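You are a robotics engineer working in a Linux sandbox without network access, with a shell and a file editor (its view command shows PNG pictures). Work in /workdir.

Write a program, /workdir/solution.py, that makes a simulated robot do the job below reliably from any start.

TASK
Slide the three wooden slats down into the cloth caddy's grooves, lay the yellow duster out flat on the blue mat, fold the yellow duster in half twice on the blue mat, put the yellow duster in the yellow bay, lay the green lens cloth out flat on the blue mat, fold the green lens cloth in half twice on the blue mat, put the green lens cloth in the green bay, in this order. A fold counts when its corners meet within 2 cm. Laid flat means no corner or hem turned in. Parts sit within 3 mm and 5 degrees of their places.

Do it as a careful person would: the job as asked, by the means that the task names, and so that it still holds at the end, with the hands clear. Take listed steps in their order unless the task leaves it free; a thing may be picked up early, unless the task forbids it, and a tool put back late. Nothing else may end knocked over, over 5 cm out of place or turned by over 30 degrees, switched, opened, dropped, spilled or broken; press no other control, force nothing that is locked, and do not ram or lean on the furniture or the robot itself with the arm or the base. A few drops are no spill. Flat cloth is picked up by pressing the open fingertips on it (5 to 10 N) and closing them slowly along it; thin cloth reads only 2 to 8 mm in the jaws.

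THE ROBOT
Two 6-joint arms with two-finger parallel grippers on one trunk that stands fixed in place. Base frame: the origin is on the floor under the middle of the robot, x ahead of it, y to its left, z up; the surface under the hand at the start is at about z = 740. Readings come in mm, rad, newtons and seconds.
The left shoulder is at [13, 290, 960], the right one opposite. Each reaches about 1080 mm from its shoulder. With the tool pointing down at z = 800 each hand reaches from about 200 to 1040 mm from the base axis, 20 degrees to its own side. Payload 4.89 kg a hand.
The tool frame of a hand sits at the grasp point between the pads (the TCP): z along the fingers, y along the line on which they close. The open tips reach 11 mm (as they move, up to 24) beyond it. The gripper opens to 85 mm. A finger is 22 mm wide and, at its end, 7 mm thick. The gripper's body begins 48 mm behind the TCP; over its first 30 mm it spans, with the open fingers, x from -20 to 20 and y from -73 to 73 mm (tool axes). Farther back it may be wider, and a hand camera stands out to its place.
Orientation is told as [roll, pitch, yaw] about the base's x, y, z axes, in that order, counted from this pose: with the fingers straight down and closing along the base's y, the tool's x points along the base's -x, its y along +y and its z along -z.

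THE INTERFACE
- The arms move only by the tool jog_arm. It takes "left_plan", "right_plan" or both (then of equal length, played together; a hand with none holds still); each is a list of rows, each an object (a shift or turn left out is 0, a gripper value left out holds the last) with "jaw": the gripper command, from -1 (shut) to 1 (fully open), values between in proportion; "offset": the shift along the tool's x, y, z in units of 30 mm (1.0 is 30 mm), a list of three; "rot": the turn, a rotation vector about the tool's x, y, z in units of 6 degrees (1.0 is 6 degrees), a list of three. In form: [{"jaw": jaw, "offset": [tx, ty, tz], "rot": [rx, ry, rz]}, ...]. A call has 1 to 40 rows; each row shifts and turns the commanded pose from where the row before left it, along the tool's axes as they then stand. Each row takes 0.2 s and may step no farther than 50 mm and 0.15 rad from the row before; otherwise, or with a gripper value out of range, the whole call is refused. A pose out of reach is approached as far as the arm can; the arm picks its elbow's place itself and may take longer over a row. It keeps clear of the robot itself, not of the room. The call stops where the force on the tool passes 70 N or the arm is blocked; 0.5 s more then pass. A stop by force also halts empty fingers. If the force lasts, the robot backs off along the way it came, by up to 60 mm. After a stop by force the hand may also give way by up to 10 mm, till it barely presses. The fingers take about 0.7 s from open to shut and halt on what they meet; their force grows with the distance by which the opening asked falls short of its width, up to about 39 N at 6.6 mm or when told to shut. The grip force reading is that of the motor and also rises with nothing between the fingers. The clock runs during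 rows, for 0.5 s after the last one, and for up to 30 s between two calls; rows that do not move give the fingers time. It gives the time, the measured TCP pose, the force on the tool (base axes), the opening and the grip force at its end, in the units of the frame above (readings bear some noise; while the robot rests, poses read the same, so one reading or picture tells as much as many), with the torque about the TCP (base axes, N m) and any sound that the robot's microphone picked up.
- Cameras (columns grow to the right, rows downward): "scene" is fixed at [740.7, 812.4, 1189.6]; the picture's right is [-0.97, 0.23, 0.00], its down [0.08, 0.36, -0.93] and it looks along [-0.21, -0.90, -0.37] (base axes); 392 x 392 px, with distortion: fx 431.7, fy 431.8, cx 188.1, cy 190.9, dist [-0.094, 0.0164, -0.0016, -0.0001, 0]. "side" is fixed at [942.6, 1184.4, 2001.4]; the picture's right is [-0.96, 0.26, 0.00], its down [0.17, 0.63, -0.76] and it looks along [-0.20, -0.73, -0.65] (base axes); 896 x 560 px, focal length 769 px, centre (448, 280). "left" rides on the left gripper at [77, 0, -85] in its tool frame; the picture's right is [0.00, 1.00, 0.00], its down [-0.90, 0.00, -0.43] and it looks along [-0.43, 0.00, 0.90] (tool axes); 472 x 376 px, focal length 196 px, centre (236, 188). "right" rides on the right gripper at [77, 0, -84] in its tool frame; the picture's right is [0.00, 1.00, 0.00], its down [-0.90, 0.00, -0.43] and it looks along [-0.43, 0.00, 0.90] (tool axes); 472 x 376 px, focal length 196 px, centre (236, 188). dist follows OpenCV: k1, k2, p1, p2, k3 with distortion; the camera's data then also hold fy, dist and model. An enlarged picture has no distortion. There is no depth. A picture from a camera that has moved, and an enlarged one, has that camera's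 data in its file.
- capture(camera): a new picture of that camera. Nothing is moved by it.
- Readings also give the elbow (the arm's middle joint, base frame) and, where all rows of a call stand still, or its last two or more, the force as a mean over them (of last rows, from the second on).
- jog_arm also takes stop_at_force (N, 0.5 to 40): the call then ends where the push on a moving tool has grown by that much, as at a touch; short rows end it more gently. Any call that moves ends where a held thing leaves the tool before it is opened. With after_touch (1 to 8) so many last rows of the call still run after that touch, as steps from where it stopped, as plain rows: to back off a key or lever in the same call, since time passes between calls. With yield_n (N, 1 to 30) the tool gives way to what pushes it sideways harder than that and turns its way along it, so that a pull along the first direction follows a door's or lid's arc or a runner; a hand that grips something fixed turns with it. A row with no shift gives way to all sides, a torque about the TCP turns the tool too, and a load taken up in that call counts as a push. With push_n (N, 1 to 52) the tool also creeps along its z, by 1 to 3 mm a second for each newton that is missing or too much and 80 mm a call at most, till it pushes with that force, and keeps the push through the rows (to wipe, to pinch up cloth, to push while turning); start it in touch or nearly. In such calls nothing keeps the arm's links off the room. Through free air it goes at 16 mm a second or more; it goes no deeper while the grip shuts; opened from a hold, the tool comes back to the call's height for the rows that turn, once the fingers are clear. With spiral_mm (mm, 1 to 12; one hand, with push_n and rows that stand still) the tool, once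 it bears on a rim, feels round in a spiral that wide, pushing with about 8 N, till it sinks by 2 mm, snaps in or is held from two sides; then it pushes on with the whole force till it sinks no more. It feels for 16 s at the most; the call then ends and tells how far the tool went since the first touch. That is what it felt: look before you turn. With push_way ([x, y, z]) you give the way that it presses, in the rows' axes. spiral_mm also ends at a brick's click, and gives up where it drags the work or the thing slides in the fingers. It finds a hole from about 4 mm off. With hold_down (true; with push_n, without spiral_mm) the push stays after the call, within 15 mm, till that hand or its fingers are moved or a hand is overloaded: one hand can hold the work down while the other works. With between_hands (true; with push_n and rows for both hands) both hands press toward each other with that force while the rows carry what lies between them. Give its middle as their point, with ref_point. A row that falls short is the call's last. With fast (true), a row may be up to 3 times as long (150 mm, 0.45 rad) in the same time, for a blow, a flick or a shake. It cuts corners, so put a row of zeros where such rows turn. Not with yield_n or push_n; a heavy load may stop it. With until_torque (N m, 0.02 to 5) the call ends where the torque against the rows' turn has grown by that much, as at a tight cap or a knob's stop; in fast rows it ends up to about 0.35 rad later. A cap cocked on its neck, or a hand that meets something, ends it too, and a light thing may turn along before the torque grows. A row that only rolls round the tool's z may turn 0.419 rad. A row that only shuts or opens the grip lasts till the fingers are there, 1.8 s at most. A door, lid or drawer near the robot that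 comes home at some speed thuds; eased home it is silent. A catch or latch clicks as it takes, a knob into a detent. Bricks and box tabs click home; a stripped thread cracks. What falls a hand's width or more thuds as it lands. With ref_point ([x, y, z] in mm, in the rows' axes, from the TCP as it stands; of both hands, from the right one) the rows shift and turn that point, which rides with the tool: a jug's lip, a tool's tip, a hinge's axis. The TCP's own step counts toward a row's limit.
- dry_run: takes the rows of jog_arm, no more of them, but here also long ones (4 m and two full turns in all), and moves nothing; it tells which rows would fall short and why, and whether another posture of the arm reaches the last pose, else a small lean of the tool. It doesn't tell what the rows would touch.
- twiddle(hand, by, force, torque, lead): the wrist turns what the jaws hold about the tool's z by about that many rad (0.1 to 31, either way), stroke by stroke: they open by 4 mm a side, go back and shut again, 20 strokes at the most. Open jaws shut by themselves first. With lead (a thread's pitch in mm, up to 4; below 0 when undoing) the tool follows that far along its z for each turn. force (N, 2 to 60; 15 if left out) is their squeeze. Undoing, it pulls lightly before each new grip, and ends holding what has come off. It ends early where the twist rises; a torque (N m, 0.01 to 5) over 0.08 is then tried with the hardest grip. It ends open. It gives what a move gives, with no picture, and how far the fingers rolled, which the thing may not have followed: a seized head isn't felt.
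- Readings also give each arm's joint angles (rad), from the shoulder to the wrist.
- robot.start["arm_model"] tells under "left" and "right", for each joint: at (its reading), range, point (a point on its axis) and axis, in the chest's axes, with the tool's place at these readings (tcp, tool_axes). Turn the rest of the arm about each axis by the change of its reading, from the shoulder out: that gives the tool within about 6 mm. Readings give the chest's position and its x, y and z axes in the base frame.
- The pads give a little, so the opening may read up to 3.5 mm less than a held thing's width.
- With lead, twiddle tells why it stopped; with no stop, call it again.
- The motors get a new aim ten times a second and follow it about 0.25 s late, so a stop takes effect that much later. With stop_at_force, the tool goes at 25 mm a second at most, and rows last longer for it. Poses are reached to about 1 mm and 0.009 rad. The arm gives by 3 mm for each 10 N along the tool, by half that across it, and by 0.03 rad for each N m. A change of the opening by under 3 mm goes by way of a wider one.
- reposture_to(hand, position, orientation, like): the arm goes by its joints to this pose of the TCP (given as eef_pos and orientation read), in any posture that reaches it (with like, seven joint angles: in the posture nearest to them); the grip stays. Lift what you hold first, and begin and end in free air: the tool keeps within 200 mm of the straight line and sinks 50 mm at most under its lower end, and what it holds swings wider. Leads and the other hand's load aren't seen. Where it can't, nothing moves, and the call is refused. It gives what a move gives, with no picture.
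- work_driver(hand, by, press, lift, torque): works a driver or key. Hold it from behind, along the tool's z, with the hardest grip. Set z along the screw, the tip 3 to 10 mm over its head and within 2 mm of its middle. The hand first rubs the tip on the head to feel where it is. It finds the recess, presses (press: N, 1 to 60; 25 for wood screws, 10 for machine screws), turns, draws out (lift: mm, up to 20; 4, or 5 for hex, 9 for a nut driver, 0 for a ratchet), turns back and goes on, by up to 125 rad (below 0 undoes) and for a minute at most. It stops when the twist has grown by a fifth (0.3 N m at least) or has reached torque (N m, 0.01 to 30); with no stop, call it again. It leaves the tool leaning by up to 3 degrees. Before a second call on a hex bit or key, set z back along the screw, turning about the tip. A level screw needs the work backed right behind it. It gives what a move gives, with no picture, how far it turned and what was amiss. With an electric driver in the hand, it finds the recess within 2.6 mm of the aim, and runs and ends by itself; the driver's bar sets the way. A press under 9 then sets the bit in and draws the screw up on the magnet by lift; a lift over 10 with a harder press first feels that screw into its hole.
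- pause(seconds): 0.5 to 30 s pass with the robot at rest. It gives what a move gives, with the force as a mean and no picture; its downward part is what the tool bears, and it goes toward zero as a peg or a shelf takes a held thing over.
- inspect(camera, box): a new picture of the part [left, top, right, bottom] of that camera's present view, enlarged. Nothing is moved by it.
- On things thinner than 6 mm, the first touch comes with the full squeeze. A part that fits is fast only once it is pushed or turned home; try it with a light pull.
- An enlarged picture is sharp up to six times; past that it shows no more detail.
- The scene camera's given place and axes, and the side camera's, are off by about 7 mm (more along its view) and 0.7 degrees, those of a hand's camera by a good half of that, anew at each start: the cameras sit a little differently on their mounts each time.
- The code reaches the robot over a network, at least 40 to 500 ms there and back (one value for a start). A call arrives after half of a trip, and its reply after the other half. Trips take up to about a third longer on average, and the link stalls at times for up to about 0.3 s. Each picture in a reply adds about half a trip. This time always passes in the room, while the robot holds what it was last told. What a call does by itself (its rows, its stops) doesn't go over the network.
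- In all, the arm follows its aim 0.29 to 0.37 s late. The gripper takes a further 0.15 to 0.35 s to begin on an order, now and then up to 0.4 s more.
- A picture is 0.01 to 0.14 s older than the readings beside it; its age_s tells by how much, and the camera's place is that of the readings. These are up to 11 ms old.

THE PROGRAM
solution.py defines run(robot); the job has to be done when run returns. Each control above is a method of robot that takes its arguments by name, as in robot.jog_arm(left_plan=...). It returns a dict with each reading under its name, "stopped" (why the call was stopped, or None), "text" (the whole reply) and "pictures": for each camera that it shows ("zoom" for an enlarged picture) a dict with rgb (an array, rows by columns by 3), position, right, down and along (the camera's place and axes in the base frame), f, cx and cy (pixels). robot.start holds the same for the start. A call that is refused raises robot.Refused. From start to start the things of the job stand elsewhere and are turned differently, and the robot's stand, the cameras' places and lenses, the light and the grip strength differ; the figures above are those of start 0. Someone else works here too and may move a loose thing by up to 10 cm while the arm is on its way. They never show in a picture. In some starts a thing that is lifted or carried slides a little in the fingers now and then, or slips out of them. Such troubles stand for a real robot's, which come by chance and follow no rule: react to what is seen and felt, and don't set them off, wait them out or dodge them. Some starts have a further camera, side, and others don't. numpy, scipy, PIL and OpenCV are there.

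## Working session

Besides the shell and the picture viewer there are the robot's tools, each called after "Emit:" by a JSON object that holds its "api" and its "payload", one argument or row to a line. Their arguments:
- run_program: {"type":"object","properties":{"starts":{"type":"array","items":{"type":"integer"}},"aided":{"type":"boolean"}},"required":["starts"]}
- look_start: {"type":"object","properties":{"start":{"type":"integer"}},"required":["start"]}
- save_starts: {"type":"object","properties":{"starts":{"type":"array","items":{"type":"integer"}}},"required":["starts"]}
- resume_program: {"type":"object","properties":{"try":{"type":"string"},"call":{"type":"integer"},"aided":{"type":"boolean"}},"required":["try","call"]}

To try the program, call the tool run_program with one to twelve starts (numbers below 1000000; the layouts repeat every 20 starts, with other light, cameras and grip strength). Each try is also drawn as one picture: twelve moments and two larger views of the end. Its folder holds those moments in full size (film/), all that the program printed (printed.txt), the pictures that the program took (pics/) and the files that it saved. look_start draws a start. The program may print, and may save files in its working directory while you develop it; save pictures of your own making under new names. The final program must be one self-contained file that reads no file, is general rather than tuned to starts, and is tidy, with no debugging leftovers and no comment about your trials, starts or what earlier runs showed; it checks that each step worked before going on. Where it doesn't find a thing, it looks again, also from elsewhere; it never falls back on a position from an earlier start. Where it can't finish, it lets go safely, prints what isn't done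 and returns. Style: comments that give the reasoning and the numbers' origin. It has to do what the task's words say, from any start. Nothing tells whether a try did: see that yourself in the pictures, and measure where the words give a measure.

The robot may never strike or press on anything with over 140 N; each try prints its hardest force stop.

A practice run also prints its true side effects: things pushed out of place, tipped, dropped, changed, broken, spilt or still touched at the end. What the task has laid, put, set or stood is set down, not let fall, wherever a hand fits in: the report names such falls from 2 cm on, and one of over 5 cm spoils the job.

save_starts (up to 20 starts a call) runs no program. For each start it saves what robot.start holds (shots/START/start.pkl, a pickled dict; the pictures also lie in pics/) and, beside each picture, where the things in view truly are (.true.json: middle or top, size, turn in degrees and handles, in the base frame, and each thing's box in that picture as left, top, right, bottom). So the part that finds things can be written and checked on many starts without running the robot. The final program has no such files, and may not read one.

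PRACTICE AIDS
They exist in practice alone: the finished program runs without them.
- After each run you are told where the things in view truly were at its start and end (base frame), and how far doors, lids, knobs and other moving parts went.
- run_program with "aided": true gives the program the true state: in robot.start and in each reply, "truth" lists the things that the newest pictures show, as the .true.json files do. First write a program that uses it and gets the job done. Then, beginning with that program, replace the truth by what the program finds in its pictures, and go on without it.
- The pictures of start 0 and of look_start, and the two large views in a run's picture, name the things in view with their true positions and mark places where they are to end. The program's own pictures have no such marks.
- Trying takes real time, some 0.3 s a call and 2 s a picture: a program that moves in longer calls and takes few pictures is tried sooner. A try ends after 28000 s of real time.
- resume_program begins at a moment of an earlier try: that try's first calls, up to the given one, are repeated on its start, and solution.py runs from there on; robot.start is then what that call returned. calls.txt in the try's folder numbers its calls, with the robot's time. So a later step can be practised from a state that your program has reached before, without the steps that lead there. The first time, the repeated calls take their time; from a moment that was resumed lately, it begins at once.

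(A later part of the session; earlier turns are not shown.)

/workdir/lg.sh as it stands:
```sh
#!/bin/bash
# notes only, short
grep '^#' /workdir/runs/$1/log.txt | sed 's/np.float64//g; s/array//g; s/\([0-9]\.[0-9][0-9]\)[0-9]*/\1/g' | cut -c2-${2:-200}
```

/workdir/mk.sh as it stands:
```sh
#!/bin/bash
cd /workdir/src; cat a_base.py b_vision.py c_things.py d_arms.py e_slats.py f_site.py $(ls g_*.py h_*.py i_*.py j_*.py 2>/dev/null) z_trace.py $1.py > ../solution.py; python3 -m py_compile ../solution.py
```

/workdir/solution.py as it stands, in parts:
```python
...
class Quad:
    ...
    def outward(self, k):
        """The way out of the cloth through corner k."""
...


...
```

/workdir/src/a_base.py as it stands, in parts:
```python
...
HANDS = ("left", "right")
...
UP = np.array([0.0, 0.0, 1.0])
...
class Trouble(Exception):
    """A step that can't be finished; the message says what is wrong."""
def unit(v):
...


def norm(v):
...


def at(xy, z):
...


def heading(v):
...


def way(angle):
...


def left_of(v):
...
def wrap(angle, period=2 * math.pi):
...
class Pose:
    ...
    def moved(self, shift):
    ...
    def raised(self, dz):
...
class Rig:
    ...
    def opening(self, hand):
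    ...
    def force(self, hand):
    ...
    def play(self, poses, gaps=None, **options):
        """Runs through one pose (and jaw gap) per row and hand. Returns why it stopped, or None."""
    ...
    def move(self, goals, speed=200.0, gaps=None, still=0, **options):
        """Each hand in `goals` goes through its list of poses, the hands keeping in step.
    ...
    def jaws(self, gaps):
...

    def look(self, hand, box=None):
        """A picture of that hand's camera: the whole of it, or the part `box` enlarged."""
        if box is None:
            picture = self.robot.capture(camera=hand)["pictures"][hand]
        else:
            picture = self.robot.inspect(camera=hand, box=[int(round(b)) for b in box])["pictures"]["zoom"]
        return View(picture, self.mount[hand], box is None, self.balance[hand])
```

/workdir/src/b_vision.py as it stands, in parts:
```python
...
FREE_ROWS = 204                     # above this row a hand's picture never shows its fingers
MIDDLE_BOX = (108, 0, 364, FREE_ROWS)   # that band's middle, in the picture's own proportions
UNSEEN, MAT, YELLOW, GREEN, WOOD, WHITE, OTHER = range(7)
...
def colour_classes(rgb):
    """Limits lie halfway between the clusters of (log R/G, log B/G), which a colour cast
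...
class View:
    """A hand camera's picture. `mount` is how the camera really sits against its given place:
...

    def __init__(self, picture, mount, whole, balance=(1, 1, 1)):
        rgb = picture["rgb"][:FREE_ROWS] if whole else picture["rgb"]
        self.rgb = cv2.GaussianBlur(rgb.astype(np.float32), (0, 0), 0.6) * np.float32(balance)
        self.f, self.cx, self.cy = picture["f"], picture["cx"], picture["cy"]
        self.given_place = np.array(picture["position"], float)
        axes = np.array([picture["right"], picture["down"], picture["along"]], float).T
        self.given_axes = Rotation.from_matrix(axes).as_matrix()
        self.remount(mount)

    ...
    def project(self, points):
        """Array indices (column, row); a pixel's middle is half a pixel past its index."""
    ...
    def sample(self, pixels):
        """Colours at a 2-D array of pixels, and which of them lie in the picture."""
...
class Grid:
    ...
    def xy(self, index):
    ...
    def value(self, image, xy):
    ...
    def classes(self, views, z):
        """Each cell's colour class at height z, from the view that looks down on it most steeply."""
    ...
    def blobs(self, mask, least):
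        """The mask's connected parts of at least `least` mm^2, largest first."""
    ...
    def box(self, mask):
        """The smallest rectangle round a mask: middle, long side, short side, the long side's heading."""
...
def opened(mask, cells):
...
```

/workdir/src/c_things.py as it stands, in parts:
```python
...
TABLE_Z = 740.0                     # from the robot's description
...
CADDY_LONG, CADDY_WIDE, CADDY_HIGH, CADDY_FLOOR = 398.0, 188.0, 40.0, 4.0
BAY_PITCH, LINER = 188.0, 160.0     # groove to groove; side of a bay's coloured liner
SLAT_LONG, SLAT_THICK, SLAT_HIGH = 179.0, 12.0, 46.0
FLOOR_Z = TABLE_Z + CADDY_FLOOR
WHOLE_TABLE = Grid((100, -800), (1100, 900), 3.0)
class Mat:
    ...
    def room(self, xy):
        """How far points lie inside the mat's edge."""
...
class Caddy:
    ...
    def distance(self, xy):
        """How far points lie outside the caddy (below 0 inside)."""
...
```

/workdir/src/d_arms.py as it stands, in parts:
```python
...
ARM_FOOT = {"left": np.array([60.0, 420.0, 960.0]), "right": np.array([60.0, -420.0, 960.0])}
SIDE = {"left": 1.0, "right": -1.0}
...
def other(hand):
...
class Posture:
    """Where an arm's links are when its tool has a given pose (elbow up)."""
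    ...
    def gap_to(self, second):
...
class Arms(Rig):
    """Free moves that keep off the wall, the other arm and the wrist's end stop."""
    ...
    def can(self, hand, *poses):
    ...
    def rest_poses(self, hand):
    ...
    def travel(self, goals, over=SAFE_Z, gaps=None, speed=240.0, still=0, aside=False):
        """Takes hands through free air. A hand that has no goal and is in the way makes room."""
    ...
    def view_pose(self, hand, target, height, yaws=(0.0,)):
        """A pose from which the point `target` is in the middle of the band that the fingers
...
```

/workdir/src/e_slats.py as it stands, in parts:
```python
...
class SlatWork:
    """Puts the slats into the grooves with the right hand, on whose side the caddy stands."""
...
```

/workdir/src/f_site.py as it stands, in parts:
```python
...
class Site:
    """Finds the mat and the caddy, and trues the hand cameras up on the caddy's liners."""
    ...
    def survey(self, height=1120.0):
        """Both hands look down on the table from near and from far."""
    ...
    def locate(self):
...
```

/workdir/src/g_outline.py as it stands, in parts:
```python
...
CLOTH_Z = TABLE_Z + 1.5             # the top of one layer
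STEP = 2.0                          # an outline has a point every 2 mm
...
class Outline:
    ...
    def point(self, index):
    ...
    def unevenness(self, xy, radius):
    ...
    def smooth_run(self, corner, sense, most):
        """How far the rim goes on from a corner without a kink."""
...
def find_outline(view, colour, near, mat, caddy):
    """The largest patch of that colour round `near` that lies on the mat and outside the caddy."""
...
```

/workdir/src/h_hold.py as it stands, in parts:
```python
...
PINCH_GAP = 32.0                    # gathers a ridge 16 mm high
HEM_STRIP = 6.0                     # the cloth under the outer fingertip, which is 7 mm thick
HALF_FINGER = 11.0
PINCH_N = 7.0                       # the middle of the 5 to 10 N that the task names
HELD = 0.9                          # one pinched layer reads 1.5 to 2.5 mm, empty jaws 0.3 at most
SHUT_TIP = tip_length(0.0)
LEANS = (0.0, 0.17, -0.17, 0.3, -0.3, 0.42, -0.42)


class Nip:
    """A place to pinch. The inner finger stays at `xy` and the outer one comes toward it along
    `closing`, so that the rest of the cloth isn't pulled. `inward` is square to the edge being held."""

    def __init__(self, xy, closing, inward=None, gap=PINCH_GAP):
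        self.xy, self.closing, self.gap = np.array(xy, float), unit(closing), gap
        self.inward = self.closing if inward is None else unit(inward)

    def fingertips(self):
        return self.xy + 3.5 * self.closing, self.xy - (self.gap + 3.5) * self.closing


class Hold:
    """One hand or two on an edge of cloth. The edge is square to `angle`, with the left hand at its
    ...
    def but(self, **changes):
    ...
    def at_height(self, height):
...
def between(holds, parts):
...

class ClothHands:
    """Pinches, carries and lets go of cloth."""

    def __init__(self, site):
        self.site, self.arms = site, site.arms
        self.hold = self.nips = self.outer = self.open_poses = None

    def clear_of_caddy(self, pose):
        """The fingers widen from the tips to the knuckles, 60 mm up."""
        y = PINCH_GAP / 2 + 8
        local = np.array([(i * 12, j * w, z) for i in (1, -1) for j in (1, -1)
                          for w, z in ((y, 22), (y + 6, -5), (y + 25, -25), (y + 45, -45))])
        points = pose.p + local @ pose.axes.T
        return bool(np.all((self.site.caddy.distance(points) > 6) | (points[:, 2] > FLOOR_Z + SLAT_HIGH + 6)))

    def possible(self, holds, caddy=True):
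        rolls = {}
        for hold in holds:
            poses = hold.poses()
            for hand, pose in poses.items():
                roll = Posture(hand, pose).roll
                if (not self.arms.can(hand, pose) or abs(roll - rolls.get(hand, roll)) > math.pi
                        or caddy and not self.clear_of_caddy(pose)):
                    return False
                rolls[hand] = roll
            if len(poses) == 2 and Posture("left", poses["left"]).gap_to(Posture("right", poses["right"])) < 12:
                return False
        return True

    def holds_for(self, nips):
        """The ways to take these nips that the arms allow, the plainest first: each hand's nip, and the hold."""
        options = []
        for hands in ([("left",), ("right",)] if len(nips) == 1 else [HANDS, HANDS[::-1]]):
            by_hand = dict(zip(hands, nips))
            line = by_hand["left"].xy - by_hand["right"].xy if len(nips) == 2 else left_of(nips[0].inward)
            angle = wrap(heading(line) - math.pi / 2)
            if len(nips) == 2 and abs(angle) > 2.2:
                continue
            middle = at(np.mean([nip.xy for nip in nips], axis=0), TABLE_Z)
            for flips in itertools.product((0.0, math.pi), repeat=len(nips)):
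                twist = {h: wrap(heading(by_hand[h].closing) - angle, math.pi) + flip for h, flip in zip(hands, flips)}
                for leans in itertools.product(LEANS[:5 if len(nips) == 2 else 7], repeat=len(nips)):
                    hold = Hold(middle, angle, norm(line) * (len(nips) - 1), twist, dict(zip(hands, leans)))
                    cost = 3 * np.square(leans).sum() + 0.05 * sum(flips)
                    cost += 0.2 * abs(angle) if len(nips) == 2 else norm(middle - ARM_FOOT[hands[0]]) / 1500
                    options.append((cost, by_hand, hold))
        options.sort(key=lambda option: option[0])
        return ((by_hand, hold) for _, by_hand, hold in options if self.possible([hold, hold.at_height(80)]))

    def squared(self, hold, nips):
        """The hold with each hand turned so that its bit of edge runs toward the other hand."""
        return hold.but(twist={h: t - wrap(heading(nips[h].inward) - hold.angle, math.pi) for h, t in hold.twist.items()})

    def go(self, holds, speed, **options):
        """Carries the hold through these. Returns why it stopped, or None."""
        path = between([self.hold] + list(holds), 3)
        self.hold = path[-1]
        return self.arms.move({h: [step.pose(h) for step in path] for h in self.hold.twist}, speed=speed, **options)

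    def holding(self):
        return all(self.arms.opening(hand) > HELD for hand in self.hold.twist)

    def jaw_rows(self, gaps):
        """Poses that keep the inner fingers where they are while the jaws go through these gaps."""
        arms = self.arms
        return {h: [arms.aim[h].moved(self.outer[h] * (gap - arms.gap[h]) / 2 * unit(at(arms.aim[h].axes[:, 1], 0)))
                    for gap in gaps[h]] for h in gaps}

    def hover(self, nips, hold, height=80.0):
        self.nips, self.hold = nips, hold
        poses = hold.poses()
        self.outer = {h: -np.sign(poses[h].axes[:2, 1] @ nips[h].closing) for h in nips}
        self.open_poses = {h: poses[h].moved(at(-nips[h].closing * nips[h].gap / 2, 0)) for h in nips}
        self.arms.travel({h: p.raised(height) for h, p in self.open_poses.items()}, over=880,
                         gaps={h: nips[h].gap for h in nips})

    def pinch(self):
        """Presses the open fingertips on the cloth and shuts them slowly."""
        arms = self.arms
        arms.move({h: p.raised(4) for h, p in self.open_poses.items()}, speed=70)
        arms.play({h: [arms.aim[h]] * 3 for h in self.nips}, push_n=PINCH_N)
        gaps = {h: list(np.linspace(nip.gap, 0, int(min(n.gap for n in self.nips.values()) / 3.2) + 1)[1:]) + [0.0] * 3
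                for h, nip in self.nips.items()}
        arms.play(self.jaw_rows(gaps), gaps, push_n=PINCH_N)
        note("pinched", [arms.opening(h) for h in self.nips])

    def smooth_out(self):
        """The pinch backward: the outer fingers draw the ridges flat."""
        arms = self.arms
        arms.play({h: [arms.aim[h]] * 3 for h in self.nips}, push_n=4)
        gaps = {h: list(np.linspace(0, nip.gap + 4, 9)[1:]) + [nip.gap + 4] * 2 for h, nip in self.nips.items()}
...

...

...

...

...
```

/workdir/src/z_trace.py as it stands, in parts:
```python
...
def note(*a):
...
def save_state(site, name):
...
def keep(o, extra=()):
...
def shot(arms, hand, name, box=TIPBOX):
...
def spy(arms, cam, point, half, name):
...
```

View /workdir/v/m.png

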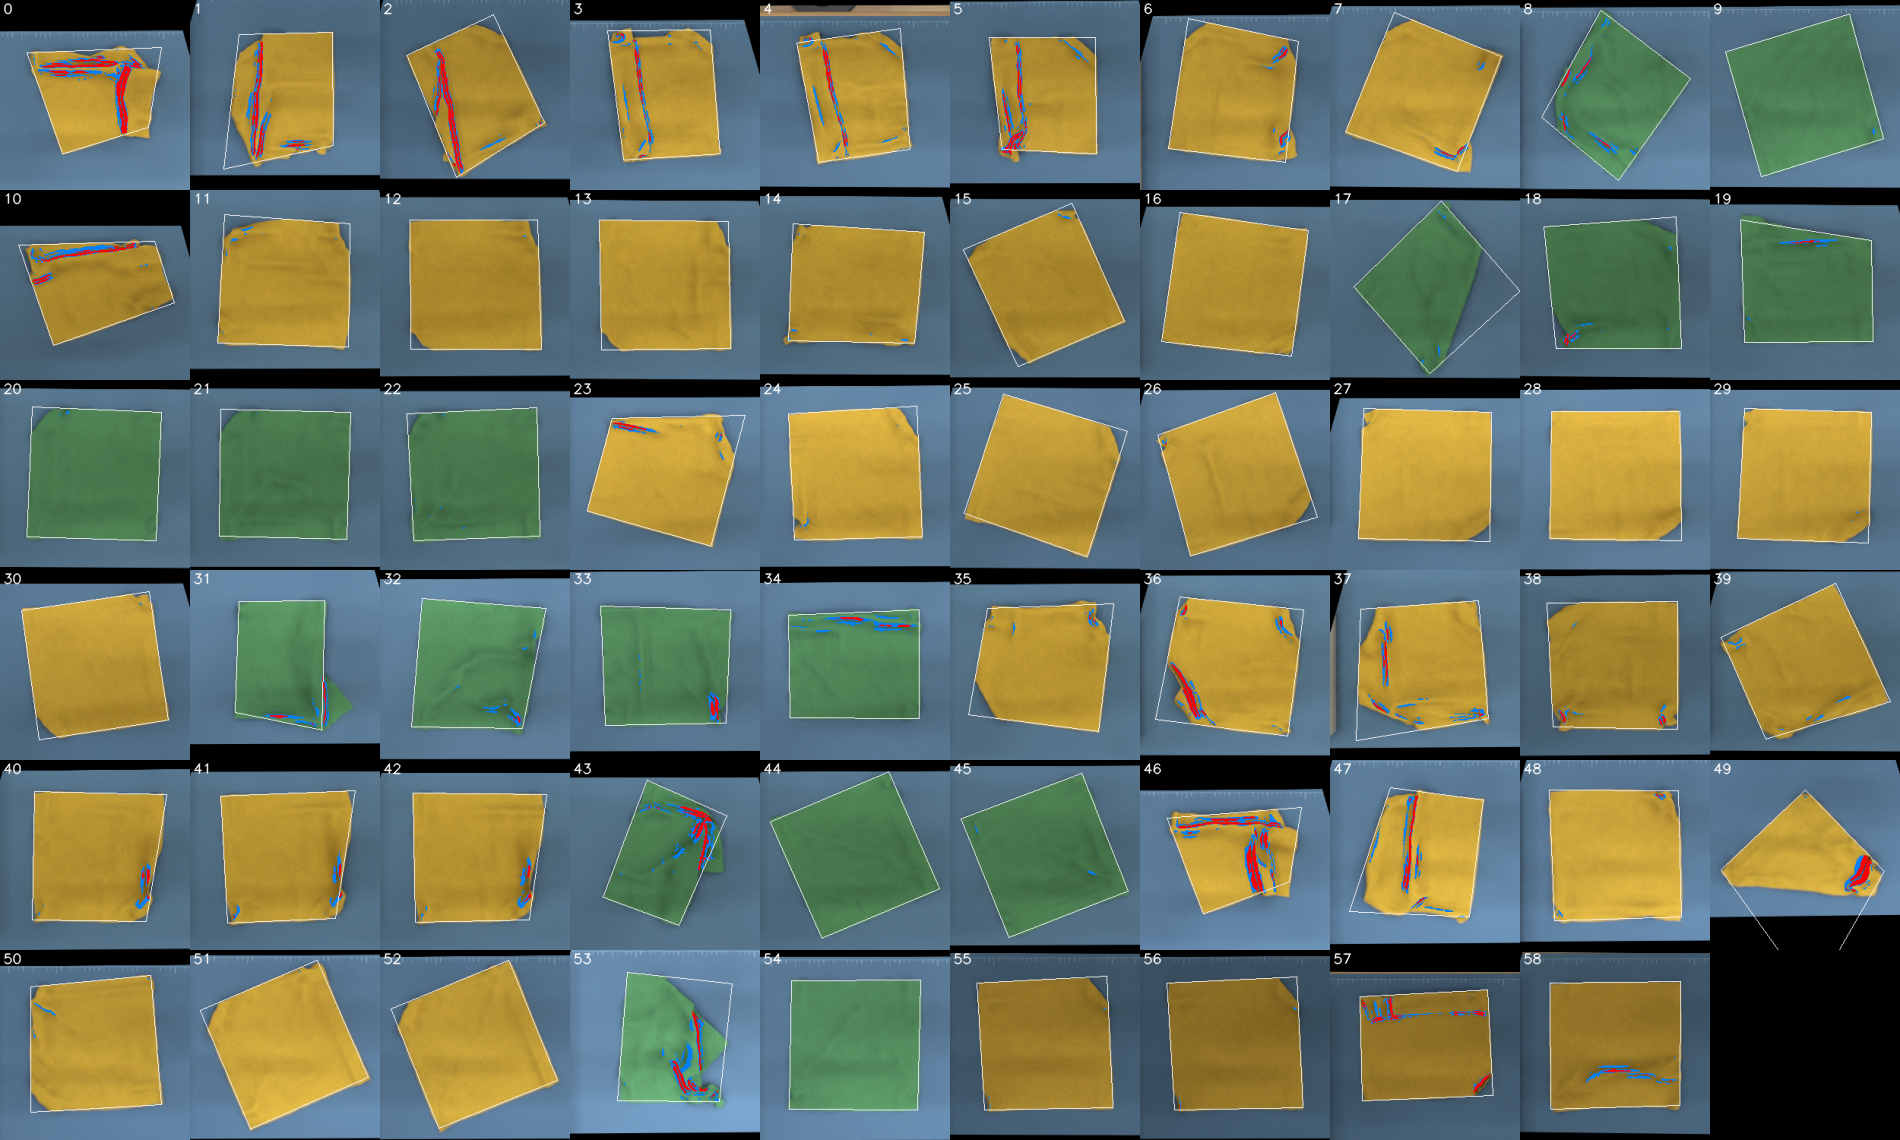

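```bash
cd /workdir; cp -r src src_v1; python3 - <<'EOF'
import re
p='src/a_base.py'; s=open(p).read()
s=s.replace('''    def look(self, hand, box=None):
        """A picture of that hand's camera: the whole of it, or the part `box` enlarged."""
        if box is None:
            picture = self.robot.capture(camera=hand)["pictures"][hand]
        else:
            picture = self.robot.inspect(camera=hand, box=[int(round(b)) for b in box])["pictures"]["zoom"]
        return View(picture, self.mount[hand], box is None, self.balance[hand])''','''    def look(self, hand, box=None, fingers=False):
        """A picture of that hand's camera: the part `box` enlarged, or the whole width of it,
        with or without the rows that show the fingers."""
        if box is None:
            picture = self.robot.capture(camera=hand)["pictures"][hand]
        else:
            picture = self.robot.inspect(camera=hand, box=[int(round(b)) for b in box])["pictures"]["zoom"]
        return View(picture, self.mount[hand], box is None and not fingers, self.balance[hand])''')
open(p,'w').write(s)
p='src/b_vision.py'; s=open(p).read()
s=s.replace("def __init__(self, picture, mount, whole, balance=(1, 1, 1)):","def __init__(self, picture, mount, crop, balance=(1, 1, 1)):").replace("[:FREE_ROWS] if whole else","[:FREE_ROWS] if crop else")
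open(p,'w').write(s)
EOF
cat > src/g_quad.py <<'EOF'


class Quad:
    """The four straight hems that best fit an outline, anticlockwise; hem k runs from corner k to k + 1."""

    def __init__(self, outline):
        rim = outline.rim
        corners = cv2.boxPoints(cv2.minAreaRect(rim.astype(np.float32))).astype(float)
        if left_of(corners[1] - corners[0]) @ (corners[2] - corners[1]) < 0:
            corners = corners[::-1]
        slopes, shifts = (m.reshape(-1, 1) for m in np.meshgrid(np.linspace(-0.2, 0.2, 41), np.arange(-8.0, 36.0)))
        for _ in range(2):
            lines = []
            for a, b in zip(corners, np.roll(corners, -1, axis=0)):
                along, length = unit(b - a), norm(b - a)
                s, d = (rim - a) @ along, (rim - a) @ left_of(along)
                near = (s > 0) & (s < length) & (d < 0.3 * length)
                off = d[near] - shifts - slopes * (s[near] - length / 2)
                # Cloth can be missing inside a hem's line but can't lie outside it.
                best = np.argmax(np.sum(np.exp(-(off / 2.5) ** 2) - 0.5 * (off < -5), axis=1))
                lines.append(((a + b) / 2 + shifts[best] * left_of(along), unit(along + slopes[best] * left_of(along))))
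            corners = np.array([p + a * np.linalg.lstsq(np.c_[a, -b], q - p, rcond=None)[0][0]
                                for (p, a), (q, b) in zip(lines[-1:] + lines[:-1], lines)])
        self.corners, self.middle = corners, corners.mean(axis=0)
        steps = np.roll(corners, -1, axis=0) - corners
        self.sides = np.linalg.norm(steps, axis=1)
        self.along = steps / self.sides[:, None]
        self.inward = np.array([left_of(along) for along in self.along])
        self.skew = float(np.degrees(np.arcsin(np.abs(np.sum(self.along * np.roll(self.along, 1, axis=0), axis=1)).max())))
        # How far the rim stays away from each corner and from each hem, and how far it sticks out.
        self.corner_gaps = np.array([np.linalg.norm(rim - c, axis=1).min() for c in corners])
        self.hem_gaps = np.array([max(np.linalg.norm(rim - (c + s * step), axis=1).min() for s in np.linspace(0.06, 0.94, 30))
                                  for c, step in zip(corners, steps)])
        self.excess = float(np.max([(c - rim) @ inward for c, inward in zip(corners, self.inward)]))

    def ends(self, k):
        """Hem k's two corners, each with the way along the hem from it."""
        return (self.corners[k], self.along[k]), (self.corners[(k + 1) % 4], -self.along[k])

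    def hem_middle(self, k):
        return (self.corners[k % 4] + self.corners[(k + 1) % 4]) / 2

    def hem_toward(self, direction):
        return int(np.argmin(self.inward @ direction))
EOF
python3 - <<'EOF'
p='/workdir/src/h_hold.py'; s=open(p).read()
a=s.index('class ClothHands:')
s=s[:a]+'''class ClothHands:
    """Pinches, carries and lets go of cloth."""

    def __init__(self, site):
        self.site, self.arms = site, site.arms
        self.hold = self.nips = self.outer = self.open_poses = None

    def clear_of_caddy(self, pose, gap, bay=None):
        """What of the fingers is lower than the caddy's top has to be outside it, or inside that bay."""
        caddy = self.site.caddy
        local = np.array([(i * wide, j * (gap / 2 + thick), SHUT_TIP - height)
                          for i in (1, -1) for j in (1, -1) for height, wide, thick in FINGER_SHAPE])
        points = pose.p + local @ pose.axes.T
        outside = (caddy.distance(points) > 6) | (points[:, 2] > FLOOR_Z + SLAT_HIGH + 4)
        if bay is None:
            return bool(outside.all())
        along, across = np.abs((points[:, :2] - bay) @ np.array([caddy.along, caddy.across]).T).T
        return bool(np.all(outside | (along < BAY / 2 - 3) & ((across < BAY / 2 - 2) | (points[:, 2] > TABLE_Z + CADDY_HIGH + 3))))

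    def possible(self, holds, gap=PINCH_GAP, bay=None):
        rolls = {}
        for hold in holds:
            poses = hold.poses()
            for hand, pose in poses.items():
                roll = Posture(hand, pose).roll
                if (not self.arms.can(hand, pose) or abs(roll - rolls.get(hand, roll)) > math.pi
                        or not self.clear_of_caddy(pose, gap, bay)):
                    return False
                rolls[hand] = roll
            if len(poses) == 2 and Posture("left", poses["left"]).gap_to(Posture("right", poses["right"])) < 12:
                return False
        return True

    def holds_for(self, nips):
        """The ways to take these nips that the arms allow, the plainest first: each hand's nip, and the hold."""
        options = []
        for hands in ([("left",), ("right",)] if len(nips) == 1 else [HANDS, HANDS[::-1]]):
            by_hand = dict(zip(hands, nips))
            line = by_hand["left"].xy - by_hand["right"].xy if len(nips) == 2 else left_of(nips[0].inward)
            angle = wrap(heading(line) - math.pi / 2)
            if len(nips) == 2 and abs(angle) > 2.2:
                continue
            middle = at(np.mean([nip.xy for nip in nips], axis=0), TABLE_Z)
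            for flips in itertools.product((0.0, math.pi), repeat=len(nips)):
                twist = {h: wrap(heading(by_hand[h].closing) - angle, math.pi) + flip for h, flip in zip(hands, flips)}
                for leans in itertools.product(LEANS[:5 if len(nips) == 2 else 7], repeat=len(nips)):
                    hold = Hold(middle, angle, norm(line) * (len(nips) - 1), twist, dict(zip(hands, leans)))
                    cost = 3 * np.square(leans).sum() + 0.05 * sum(flips)
                    cost += 0.2 * abs(angle) if len(nips) == 2 else norm(middle - ARM_FOOT[hands[0]]) / 1500
                    options.append((cost, by_hand, hold))
        options.sort(key=lambda option: option[0])
        return ((by_hand, hold) for _, by_hand, hold in options
                if self.possible([hold, hold.at_height(80)], 2 * nips[0].gap))

    def squared(self, hold, nips):
        """The hold with each hand turned so that its bit of edge runs toward the other hand."""
        return hold.but(twist={h: t - wrap(heading(nips[h].inward) - hold.angle, math.pi) for h, t in hold.twist.items()})

    def go(self, holds, speed, **options):
        """Carries the hold through these. A cloth that slips ends the call, but the move goes on."""
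        path = between([self.hold] + list(holds), 3)
        self.hold = path[-1]
        while True:
            stopped = self.arms.move({h: [step.pose(h) for step in path] for h in self.hold.twist}, speed=speed, **options)
            if not stopped or "left the tool" not in stopped or options:
                return stopped
            note("SLIP", [self.arms.opening(h) for h in self.hold.twist])
            passed = np.argmin([sum(norm(step.pose(h).p - self.arms.aim[h].p) for h in step.twist) for step in path])
            path = path[min(passed + 1, len(path) - 1):]

    def holding(self):
        return all(self.arms.opening(hand) > HELD for hand in self.hold.twist)

    def jaw_rows(self, gaps):
        """Poses that keep the inner fingers where they are while the jaws go through these gaps."""
        arms = self.arms
        return {h: [arms.aim[h].moved(self.outer[h] * (gap - arms.gap[h]) / 2 * unit(at(arms.aim[h].axes[:, 1], 0)))
                    for gap in gaps[h]] for h in gaps}

    def hover(self, nips, hold):
        self.nips, self.hold = nips, hold
        poses = hold.poses()
        self.outer = {h: -np.sign(poses[h].axes[:2, 1] @ nips[h].closing) for h in nips}
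        self.open_poses = {h: poses[h].moved(at(-nips[h].closing * nips[h].gap / 2, 0)) for h in nips}
        self.arms.travel({h: p.moved(at(nips[h].swoop, HOVER)) for h, p in self.open_poses.items()}, over=880,
                         gaps={h: nips[h].gap for h in nips})

    def press(self, force):
        arms = self.arms
        arms.move({h: p.raised(4) for h, p in self.open_poses.items()}, speed=60)
        arms.play({h: [arms.aim[h]] * 3 for h in self.nips}, push_n=force)

    def pinch(self):
        """Presses the open fingertips on the cloth, shuts them slowly and lifts a little. Tells whether all hold."""
        arms = self.arms
        self.press(PINCH_N)
        gaps = {h: list(np.linspace(nip.gap, 0, int(min(n.gap for n in self.nips.values()) / 3.2) + 1)[1:]) + [0.0] * 3
                for h, nip in self.nips.items()}
        arms.play(self.jaw_rows(gaps), gaps, push_n=PINCH_N)
        before = [arms.opening(h) for h in self.nips]
        if self.holding():
            self.go([self.hold.at_height(25)], speed=80)
        note("pinched", before, [arms.opening(h) for h in self.nips])
        return self.holding()

    def smooth_out(self, spread=0.0):
        """The pinch backward: the outer fingers draw the ridges flat. With `spread` the hands then
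        move apart by so much, since a taut hem can't stay turned in."""
        arms = self.arms
        self.go([self.hold.at_height(5)], speed=80)
        arms.play({h: [arms.aim[h]] * 3 for h in self.nips}, push_n=SMOOTH_N)
        gaps = {h: list(np.linspace(0, nip.gap + 2, 9)[1:]) + [nip.gap + 2] * 2 for h, nip in self.nips.items()}
        arms.play(self.jaw_rows(gaps), gaps, push_n=SMOOTH_N)
        if spread:
            self.draw_apart(spread)
        self.withdraw()

    def draw_apart(self, distance):
        shift = at(left_of(way(self.hold.angle)) * distance / 2, 0)
        self.arms.move({h: self.arms.aim[h].moved(SIDE[h] * shift) for h in HANDS}, speed=20, still=1, push_n=SMOOTH_N)

    def let_go(self, gap=PINCH_GAP):
        self.arms.jaws({h: gap for h in self.nips})
        self.withdraw()

    def withdraw(self):
        arms = self.arms
        arms.move({h: [arms.aim[h].raised(15), arms.aim[h].raised(70)] for h in self.nips}, speed=100)

    def pull(self):
        """The tension between the two hands."""
        return float((self.arms.force("right") - self.arms.force("left"))[:2] @ left_of(way(self.hold.angle))) / 2

    def stretch(self, most):
        """Draws the hands apart till the cloth is taut, and eases it by its stretch (about 1 N a mm)."""
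        stopped = self.go([self.hold.but(span=most)], speed=9, stop_at_force=3)
        tips = [self.arms.aim[h].p + SHUT_TIP * self.arms.aim[h].axes[:, 2] for h in HANDS]
        span = norm(tips[0] - tips[1])
        note("stretched", round(span), round(self.pull(), 1), bool(stopped))
        self.hold = self.hold.but(span=span)
        self.go([self.hold.but(span=span - max(self.pull(), 0.0) - 4)], speed=60)
'''
s=s.replace('''PINCH_N = 7.0                       # the middle of the 5 to 10 N that the task names
''','''PINCH_N = 7.0                       # the middle of the 5 to 10 N that the task names
SMOOTH_N = 4.0                      # enough for a fingertip to take the cloth along
HOVER = 35.0
# A finger's shape, read off the hand's picture: height over the tip, half width, thickness.
FINGER_SHAPE = ((0, 11, 8), (15, 11, 8), (30, 11, 8), (38, 12, 13), (45, 20, 27), (52, 20, 32), (70, 20, 45))
''')
s=s.replace('''    `closing`, so that the rest of the cloth isn't pulled. `inward` is square to the edge being held."""

    def __init__(self, xy, closing, inward=None, gap=PINCH_GAP):
        self.xy, self.closing, self.gap = np.array(xy, float), unit(closing), gap
''','''    `closing`, so that the rest of the cloth isn't pulled. `inward` is square to the edge being held.
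    The hand comes down from `swoop` aside."""

    def __init__(self, xy, closing, inward=None, gap=PINCH_GAP, swoop=(0.0, 0.0)):
        self.xy, self.closing, self.gap, self.swoop = np.array(xy, float), unit(closing), gap, swoop
''')
open(p,'w').write(s)
p='/workdir/src/c_things.py'; s=open(p).read()
s=s.replace("BAY_PITCH, LINER = 188.0, 160.0     # groove to groove; side of a bay's coloured liner","BAY_PITCH, BAY, LINER = 188.0, 176.0, 160.0     # groove to groove; side of a bay; side of its coloured liner")
open(p,'w').write(s)
EOF
cat > src/i_cloth.py <<'EOF'


# ---------------------------------------------------------------- laying a cloth out

CLOTH_SIDE = 273.0                  # both cloths, as measured on them
SIDE_INSET = HALF_FINGER + 2        # a finger's middle from a hem that it runs along
SHARP = 6.5                         # blur leaves a flat corner up to 5 mm short of where its hems meet
STYLE = ['X']


def slope(hold, end, ahead, drop, pitch=0.0):
    """Holds that lay down `drop` mm of hanging cloth behind the hands, which come to rest at `end`.
    The hem is already moving when it meets the mat, so that it trails; the way is longer than the
    cloth, so that the mat draws it out."""
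    def above(back, height):
        return hold.but(middle=at(end - back * ahead, TABLE_Z + height))
    last = above(0, 6).but(pitch=pitch * float(np.sign(ahead @ way(hold.angle))))
    return [above(drop + 60, drop + 30), above(drop + 45, drop + 5), above(drop - 10, drop - 32), last]


class ClothWork(ClothHands):
    def __init__(self, site, colour):
        super().__init__(site)
        self.colour = colour
        self.misses = []
        self.near = self.spot = self.free = None
        self.ahead = None           # the way in which the cloth was last laid down

    def choose_spot(self, views):
        """The place on the mat with room for the cloth, as near the robot's middle as may be."""
        grid, site = WHOLE_TABLE, self.site
        points = grid.points(TABLE_Z)
        on_mat = site.mat.room(points)
        foreign = opened(~np.isin(grid.classes(views, TABLE_Z), (MAT, UNSEEN, self.colour)), 7) & (on_mat > 15)
        self.free = np.minimum.reduce([on_mat + 25, site.caddy.distance(points) - 15,
                                       ndimage.distance_transform_edt(~foreign) * grid.cell])
        score = np.minimum(self.free, 215) - 0.25 * np.linalg.norm(points[..., :2] - (570, 60), axis=-1)
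        self.spot = grid.xy(np.unravel_index(np.argmax(score), grid.shape))
        note("spot", self.spot, grid.value(self.free, self.spot))

    def search(self):
        """Finds the cloth roughly, anywhere on the mat."""
        grid, site = WHOLE_TABLE, self.site
        points = grid.points(TABLE_Z)
        for height in (1120.0, 1200.0):
            views = site.survey(height)
            mask = (grid.classes(views, TABLE_Z + 8) == self.colour) & (site.mat.room(points) > -40)
            parts = grid.blobs(opened(mask & (site.caddy.distance(points) > 0), 5), 3000)
            if parts:
                self.near = grid.box(parts[0])[0]
                self.choose_spot(views)
                return
        raise Trouble("it isn't in sight")

    def look(self):
        arms, site = self.arms, self.site
        for height in (420, 420, 500, 420, 500):
            if self.near is None:
                self.search()
            for hand in sorted(HANDS, key=lambda h: norm(self.near - ARM_FOOT[h][:2])):
                pose = arms.view_pose(hand, at(self.near, TABLE_Z), height)
                if pose is not None:
                    break
            else:
                raise Trouble("it lies out of reach")
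            arms.travel({hand: pose}, still=1, aside=True)
            outline = find_outline(arms.look(hand, MIDDLE_BOX), self.colour, self.near, site.mat, site.caddy)
            self.near = None if outline is None else outline.middle
            if outline is not None and outline.whole:
                keep(outline)
                return outline
        raise Trouble("it isn't in sight")

    def reach(self, outline, nips, hold):
        """Brings the hands over the nips. Tells whether the cloth is still where it was seen:
        if it has been moved, the mat shows through inside its outline."""
        keep(outline, [p for n in nips.values() for p in n.fingertips()])
        self.hover(nips, hold)
        points = outline.grid.points(CLOTH_Z)[::3, ::3]
        inside = outline.depth[::3, ::3] > 7
        bare = np.zeros(inside.shape, bool)
        for hand in nips:
            view = self.arms.look(hand, fingers=True)
            rgb, seen = view.sample(view.project(points))
            bare |= inside & seen & (colour_classes(rgb) == MAT) & (rgb.max(axis=-1) > 55)
        note("bare", opened(bare, 2).sum() * 9)
        return opened(bare, 2).sum() * (3 * outline.grid.cell) ** 2 < 400

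    def corner_nips(self, tip, along, inward):
        """At a corner, for holding the hem that leaves it `along`: closing square to that hem, and along it."""
        deep = PINCH_GAP + HEM_STRIP
        nips = [Nip(tip + SIDE_INSET * along + deep * inward, inward), Nip(tip + deep * along + SIDE_INSET * inward, along, inward)]
        return nips if STYLE[0] == 'X' else nips[::-1]

    def hem_nip(self, outline, index):
        middle, along, _ = outline.line(index, 1, -12, 12)
        return Nip(middle + (PINCH_GAP + HEM_STRIP) * left_of(along), left_of(along))

    def risk(self, outline, nip):
        """A fingertip that lands on a fold creases it for good, or keeps the other tip off the cloth."""
        inner, outer = nip.fingertips()
        off_cloth = outline.grid.value(outline.depth, inner) < 6
        rough = max(outline.unevenness(inner, 13), outline.unevenness((inner + outer) / 2, 13))
        return 16 * min(rough, 8) + 200 * off_cloth + 70 * sum(norm(nip.xy - miss) < 15 for miss in self.misses)

    def choices(self, outline, most_hands):
        """Where to take the cloth next, the most promising first, with the length that will hang.
        Under a held stretch of hem the cloth hangs flat, so a corner and the farthest bit of hem
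        that can be followed from it bring out the whole edge below that corner."""
        found, side = [], CLOTH_SIDE

        def offer(score, nips, drop):
            if len(nips) <= most_hands and (len(nips) == 1 or norm(nips[0].xy - nips[1].xy) > 55):
                found.append((score - sum(self.risk(outline, nip) for nip in nips), nips, drop))

        def nips_at(corner, sense):
            return enumerate(self.corner_nips(corner.tip, corner.edges[sense], corner.edges[-sense]))

        for corner in outline.corners:
            for sense in (1, -1):
                run = outline.smooth_run(corner, sense, side + 20)
                for style, first in nips_at(corner, sense):
                    for second in outline.corners:
                        # Two corners less than a side apart along the rim may be the ends of one hem.
                        length = STEP * ((second.index - corner.index) % len(outline.rim))
                        if sense == 1 and 0.55 * side < length < side + 15:
                            score = 400 if length > 0.85 * side and run > length - 20 else 310
                            for other_style, nip in nips_at(second, -1):
                                offer(score - 70 * (corner.doubt + second.doubt) - 25 * (style + other_style), [first, nip], side - 25)
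                    for length in np.arange(min(run, side) - 16, 75, -15):
                        nip = self.hem_nip(outline, corner.index + sense * int(length / STEP))
                        offer(40 + min(length, 140) + 0.1 * length - 70 * corner.doubt, [first, nip], math.hypot(side, side - length) - 30)
                    offer(-10 - 70 * corner.doubt, [first], 1.41 * side - 35)
        # Hung up by any other point, the cloth ends in a corner.
        for index in range(0, len(outline.rim), 12):
            nip = self.hem_nip(outline, index)
            offer(-150 + 0.3 * norm(nip.xy - outline.middle), [nip], 1.2 * side)
        found.sort(key=lambda choice: -choice[0])
        note("scores", [round(f[0]) for f in found[:3]])
        return [(nips, drop) for _, nips, drop in found[:40]]

    def has_room(self, hold, half_width):
        """The hem below this hold finds free mat."""
        ends = hold.middle[:2] + np.outer((-1, 0, 1), left_of(way(hold.angle)) * half_width)
        return (self.site.caddy.distance(ends).min() > 10 and WHOLE_TABLE.value(self.free, ends).min() > -50
                and WHOLE_TABLE.value(self.free, hold.middle[:2]) > -30)

    def lay_path(self, nips, hold, drop, face_down):
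        """Up till the cloth hangs free, round to the work place and down. Returns the holds and the way."""
        two = len(nips) == 2
        square = self.squared(hold, nips).but(lean=hold.lean if two else dict.fromkeys(nips, 0.0))
        forward = np.sign(sum(nip.inward for nip in nips.values()) @ way(hold.angle)) * (1 if face_down else -1)
        angles = (0.0, 0.35, -0.35, 0.7, -0.7) if two else hold.angle + np.radians([0, 45, -45, 90, -90, 135, -135, 180])
        for lean in (0.0, 0.15, 0.3):
            for angle in angles:
                ahead = forward * way(angle)
                down = slope(square.but(angle=angle, pitch=-lean * math.cos(angle)), self.spot + ahead * (drop / 2 - 10), ahead, drop)
                up = hold.but(middle=at(hold.middle[:2] + 0.3 * (down[0].middle - hold.middle)[:2] * two, down[0].middle[2]))
                if self.has_room(down[1], CLOTH_SIDE / 2 if two else 60) and self.possible(between([hold, up] + down, 2)):
                    return [up] + down, ahead
        return None

    def hang_and_lay(self, outline, choices, face_down=False):
        """Lays the cloth down anew by the first of these grips that the arms allow. Tells whether that went as meant."""
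        plans = ((nips, hold, self.lay_path(nips, hold, drop, face_down)) for wanted, drop in choices
                 for nips, hold in itertools.islice(self.holds_for(wanted), 5))
        plan = next((plan for plan in plans if plan[2] is not None), None)
        if plan is None:
            note("NO PLAN")
            return False
        nips, hold, (path, ahead) = plan
        note("lay", face_down, hold.angle, hold.twist, hold.lean, path[2].angle, path[2].pitch)
        if not self.reach(outline, nips, hold):
            return False
        if not self.pinch():
            self.misses += [nip.xy for h, nip in nips.items() if self.arms.opening(h) <= HELD]
            self.smooth_out()
            return False
        self.misses = []
        self.go(path[:2], speed=200)
        if len(nips) == 2 and self.holding() and not face_down:
            self.stretch(CLOTH_SIDE + 10)
            path = [step.but(span=self.hold.span) for step in path]
        self.go(path[2:], speed=130)
        self.near, self.ahead, held = self.spot, ahead, self.holding()
        if face_down or not held:
            self.let_go()
        else:
            self.smooth_out(spread=10 * (len(nips) == 2))
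        return held

    def turn_over(self, outline, quad):
        """Cloth keeps a crease, and a hem that is creased downward goes under again whenever it is laid
        the same way up. Laid face down it opens. The worst hem goes last, to be taken next."""
        faults = quad.hem_gaps + quad.corner_gaps + np.roll(quad.corner_gaps, -1)
        faults += [3 * max(outline.unevenness(quad.hem_middle(k) + 25 * quad.inward[k], 25), 1) for k in range(4)]
        choices = []
        for k in (np.argsort(-faults) + 2) % 4:
            nips = [Nip(tip + 35 * along + 60 * quad.inward[k], quad.inward[k]) for tip, along in quad.ends(k)]
            choices.append((nips, CLOTH_SIDE - 60))
        return self.hang_and_lay(outline, choices, face_down=True)

    def lay_by_last_hem(self, outline, quad):
        """Takes the hem that trailed. A corner that stands up is met from inside, which tips it outward."""
        k = quad.hem_toward(-self.ahead)
        gaps = quad.corner_gaps[[k, (k + 1) % 4]]
        if abs(quad.sides[k] - CLOTH_SIDE) > 15 or gaps.max() > 45:
            return self.hang_and_lay(outline, self.choices(outline, 2))
        ends = [self.corner_nips(tip, along, quad.inward[k]) for tip, along in quad.ends(k)]
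        for nips, gap, (_, along) in zip(ends, gaps, quad.ends(k)):
            for nip in nips:
                nip.swoop = unit(along + quad.inward[k]) * HOVER * (gap > SHARP)
        return self.hang_and_lay(outline, [(list(pair), CLOTH_SIDE - 25) for pair in zip(*ends)])

    def draw_taut(self, outline, quad, k):
        """A fingertip on each corner of hem k draws a wrinkle or a dent out of it."""
        nips = [Nip(tip + 22 * along + 14 * quad.inward[k], quad.inward[k], gap=0.0) for tip, along in quad.ends(k)]
        nips, hold = next(self.holds_for(nips), (None, None))
        if hold is not None and self.reach(outline, nips, hold):
            self.press(SMOOTH_N)
            self.draw_apart(max(CLOTH_SIDE - quad.sides[k], 0) + 12)
            self.withdraw()

    def lay_flat(self):
        last, pulls, stalls, best = None, 0, 0, 0.0
        for _ in range(ROUNDS):
            outline = self.look()
            quad = Quad(outline)
            share = outline.area / CLOTH_SIDE ** 2
            slack = np.maximum(CLOTH_SIDE - 2 - quad.sides, quad.hem_gaps)
            note("outline", last, round(share, 3), quad.sides, quad.corner_gaps, quad.hem_gaps, round(quad.excess), round(quad.skew))
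            spread = share > 0.72 and quad.skew < 14 and quad.excess < 15
            corners_out = spread and share > 0.9 and quad.corner_gaps.max() < SHARP and quad.sides.min() > CLOTH_SIDE - 24
            if corners_out and slack.max() < 5.5 and self.site.mat.room(quad.corners).min() > 0:
                return outline
            stalls, best = (0, share) if share > best + 0.03 else (stalls + 1, best)
            if corners_out and slack.max() >= 5.5 and pulls < 4:
                self.draw_taut(outline, quad, int(np.argmax(slack)))
                pulls += 1
                continue
            pulls = 0
            if last == "face down":
                last = "face up" if self.lay_by_last_hem(outline, quad) else None
            elif spread and (share > 0.85 or stalls):
                last = "face down" if self.turn_over(outline, quad) else None
            else:
                # A fold that both hands keep taking along comes undone when it hangs from one point.
                most_hands = 1 if stalls > 1 else 2
                last = "face up" if self.hang_and_lay(outline, self.choices(outline, most_hands)) else None
                if most_hands == 1:
                    stalls, best = 0, 0.0
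        raise Trouble("it couldn't be laid flat")
ROUNDS=12
EOF
cat > src/j_fold.py <<'EOF'


# ---------------------------------------------------------------- folding and putting away

FOLD_GAP = 38.0                     # in the middle of a cloth a pinch needs more to gather than at its hem
CREASE_PITCH = 0.5                  # tips the held crease forward, so that it lies down when let go


class Folding(ClothWork):
    def crease_nips(self, quad, k):
        """The two ends of the line that halves hems k and k + 2."""
        a, b = quad.hem_middle(k), quad.hem_middle(k + 2)
        along = unit(b - a)
        shift = left_of(along) * FOLD_GAP / 2
        return [Nip(end + shift, shift, gap=FOLD_GAP) for end in (a + SIDE_INSET * along, b - SIDE_INSET * along)]

    def fold_plans(self, quad, hems, angles):
        for k in hems:
            half = (quad.sides[k] + quad.sides[k + 2]) / 4
            drop = half - FOLD_GAP / 2
            for nips, hold in itertools.islice(self.holds_for(self.crease_nips(quad, k)), 5):
                for angle, forward in itertools.product(angles, (-1, 1)):
                    ahead = forward * way(angle)
                    down = slope(hold.but(angle=angle), self.spot + ahead * (half / 2 - 8), ahead, drop, CREASE_PITCH)
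                    path = [hold.at_height(drop + 30)] + down
                    if self.has_room(down[1], hold.span / 2 + SIDE_INSET) and self.possible(between([hold] + path, 2)):
                        yield nips, hold, path, ahead

    def fold(self, outline, quad, hems, angles):
        """Pinches the cloth along the line of the fold and lifts it: the halves hang down face to face with
        their corners together, and are laid down as one. No hem is gripped, so none gets turned in."""
        plan = next(self.fold_plans(quad, hems, angles), None)
        if plan is None:
            raise Trouble("the hands can't reach the line of the fold")
        nips, hold, path, ahead = plan
        note("fold", hold.angle, hold.twist, hold.lean, path[-1].angle, ahead)
        if not self.reach(outline, nips, hold):
            return
        if not self.pinch():
            return self.smooth_out()
        self.go(path[:2], speed=110)
        spy(self.arms, 'scene', path[1].middle - UP * 70, 160, 'hang')
        self.go(path[2:4], speed=100)
        shot(self.arms, 'left', 'dl', (116, 90, 356, 260)); shot(self.arms, 'right', 'dr', (116, 90, 356, 260))
        self.go(path[4:], speed=100)
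        self.near, self.ahead = self.spot, ahead
        self.arms.jaws({h: 14.0 for h in nips})
        self.go([self.hold.at_height(20), self.hold.at_height(60).but(pitch=0.0)], speed=70)

    def stow_plans(self, quad):
        """By the middle of the last crease, and over the bay toward one of the caddy's long walls,
        which are lower than the slats."""
        caddy = self.site.caddy
        bay = caddy.bay(self.colour)
        k = quad.hem_toward(self.ahead * VAR.get('edge', 1))
        inset = FOLD_GAP + HEM_STRIP
        nip = Nip(quad.hem_middle(k) + inset * quad.inward[k], quad.inward[k], gap=FOLD_GAP)
        length = (quad.sides[k - 1] + quad.sides[k - 3]) / 2
        drop = length - inset
        for nips, hold in itertools.islice(self.holds_for([nip]), 12):
            for ahead, whole_turns, lean in itertools.product((caddy.across, -caddy.across), (0, 1, -1), (0.0, 0.1, -0.1)):
                angle = hold.angle + wrap(heading(-ahead) - hold.angle) + 2 * math.pi * whole_turns
                turned = hold.but(angle=angle, lean=dict.fromkeys(nips, lean))
                path = [hold.at_height(drop + 80)] + [turned.but(middle=at(bay + ahead * forth, FLOOR_Z + height)) for forth, height in (
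                    (-45, drop + 75), (-50, drop + 20), (-length / 2, drop + 8), (-length / 2 + 35, drop - 20), (length / 2 - inset + 3, 8))]
                if self.possible(between([hold] + path, 3), bay=bay):
                    yield nips, hold, path

    def stow(self, outline, quad):
        plan = next(self.stow_plans(quad), None)
        if plan is None:
            raise Trouble("no hand reaches both it and its bay")
        nips, hold, path = plan
        note("stow", hold.angle, hold.twist, hold.lean, path[-1].angle, path[-1].lean)
        if not self.reach(outline, nips, hold):
            return False
        if not self.pinch():
            self.smooth_out()
            return False
        idle = other(next(iter(nips)))
        self.arms.travel({idle: max(self.arms.rest_poses(idle), key=lambda pose: Posture(idle, pose).gap_to(Posture(other(idle), path[-1].pose(other(idle)))))})
        self.go(path[:2], speed=130)
        spy(self.arms, 'scene', path[1].middle - UP * 70, 130, 'carry')
        self.go(path[2:], speed=80)
        self.smooth_out(floor=CADDY_FLOOR)
        return True
EOF
python3 - <<'EOF'
p='/workdir/src/h_hold.py'; s=open(p).read()
s=s.replace("def smooth_out(self, spread=0.0):","def smooth_out(self, spread=0.0, floor=0.0):").replace("self.go([self.hold.at_height(5)], speed=80)","""if self.hold.middle[2] > TABLE_Z + floor + 10:
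            self.go([self.hold.at_height(floor + 6)], speed=80)""")
open(p,'w').write(s)
EOF
cat > src/exp10.py <<'EOF'
import os
VAR={}
def qn(name,o):
    q=Quad(o); note(name,round(o.area/CLOTH_SIDE**2,3),q.sides,q.corner_gaps,q.hem_gaps,round(q.excess),round(q.skew)); return q
def cloth(site,colour):
    w=Folding(site,colour); arms=site.arms
    try: o=w.lay_flat(); note('FLAT')
    except Trouble as e:
        note('TROUBLE',e); o=w.look()
    q=Quad(o)
    for _ in range(3):
        if q.sides.min()<200: break
        hems=sorted((0,1),key=lambda k:abs(q.along[k]@w.ahead)*(1 if STYLE[0]=='X' else -1))
        w.fold(o,q,hems,(-0.7,-0.45,0.7,0.0)); o=w.look(); q=qn('fold1',o)
    for _ in range(3):
        if q.sides.max()<200: break
        w.fold(o,q,[int(np.argmax(q.sides[:2]))],(0.0,-0.4,0.4,-0.8,0.8)); o=w.look(); q=qn('fold2',o)
    spy(arms,'scene',at(o.middle,745),110,'packet')
    for _ in range(3):
        if w.stow(o,q): break
        o=w.look(); q=qn('again',o)
    bay=at(site.caddy.bay(colour),FLOOR_Z)
    arms.travel({'right':arms.view_pose('right',bay,300)},still=1,aside=True)
    shot(arms,'right','bay',MIDDLE_BOX)
    spy(arms,'scene',bay,130,'bay')
@guarded
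def run(robot):
    n=int(os.getcwd().split('start')[-1])
    STYLE[0]='XY'[n%2]; VAR['edge']=1 if n%4<2 else -1
    arms=Arms(robot); site=Site(arms)
    site.locate()
    SlatWork(site).run()
    save_state(site,'slats'); note('SLATS DONE',STYLE,VAR)
    for colour in (YELLOW,GREEN): cloth(site,colour)
EOF
./mk.sh exp10; ./lg.sh 013_start15 170 | tail -12; grep -v "^#" runs/013_start15/log.txt | tail -12 | cut -c1-230
```

```text
t=35 calibrated right [ 634.8 -199.3] 0.01 [ 3.4 -4.2 -5.3] [-0.2 -0.1  0. ] 0.24
t=35 calibrated left [ 634.8 -199.3] 0.01 [-4.1 -1.  -4.3] [ 0.5  0.1 -0.5] 0.33
t=49 bias [ 0.5 -0.4  4. ]
t=55 held (([ 0.1, -0.6,  4.7]), ([ 0. , -4.8, -0.5]))
t=55 caddy [ 635.2 -199.2] 0.05 0.03
t=64 seat 1 17.0 False
t=67 held (([ 1.9, -0.6,  7.5]), ([ 0. ,  4.6, -0.6]))
t=67 caddy [ 635.3 -199.2] 0.02 0.05
t=78 seat 1 9.4 False
t=86 proud 20.20
t=87 EXC Traceback (most recent call last):
    SlatWork(site).run()
    ~~~~~~~~~~~~~~~~~~^^
  File "solution.py", line 744, in run
    if held is not None and self.insert(held, k):
                            ~~~~~~~~~~~^^^^^^^^^
  File "solution.py", line 871, in insert
    self.press_home(k)
    ~~~~~~~~~~~~~~~^^^
  File "solution.py", line 823, in press_home
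    raise Trouble("a slat sticks in its groove")
<run_path>.Trouble: a slat sticks in its groove
```

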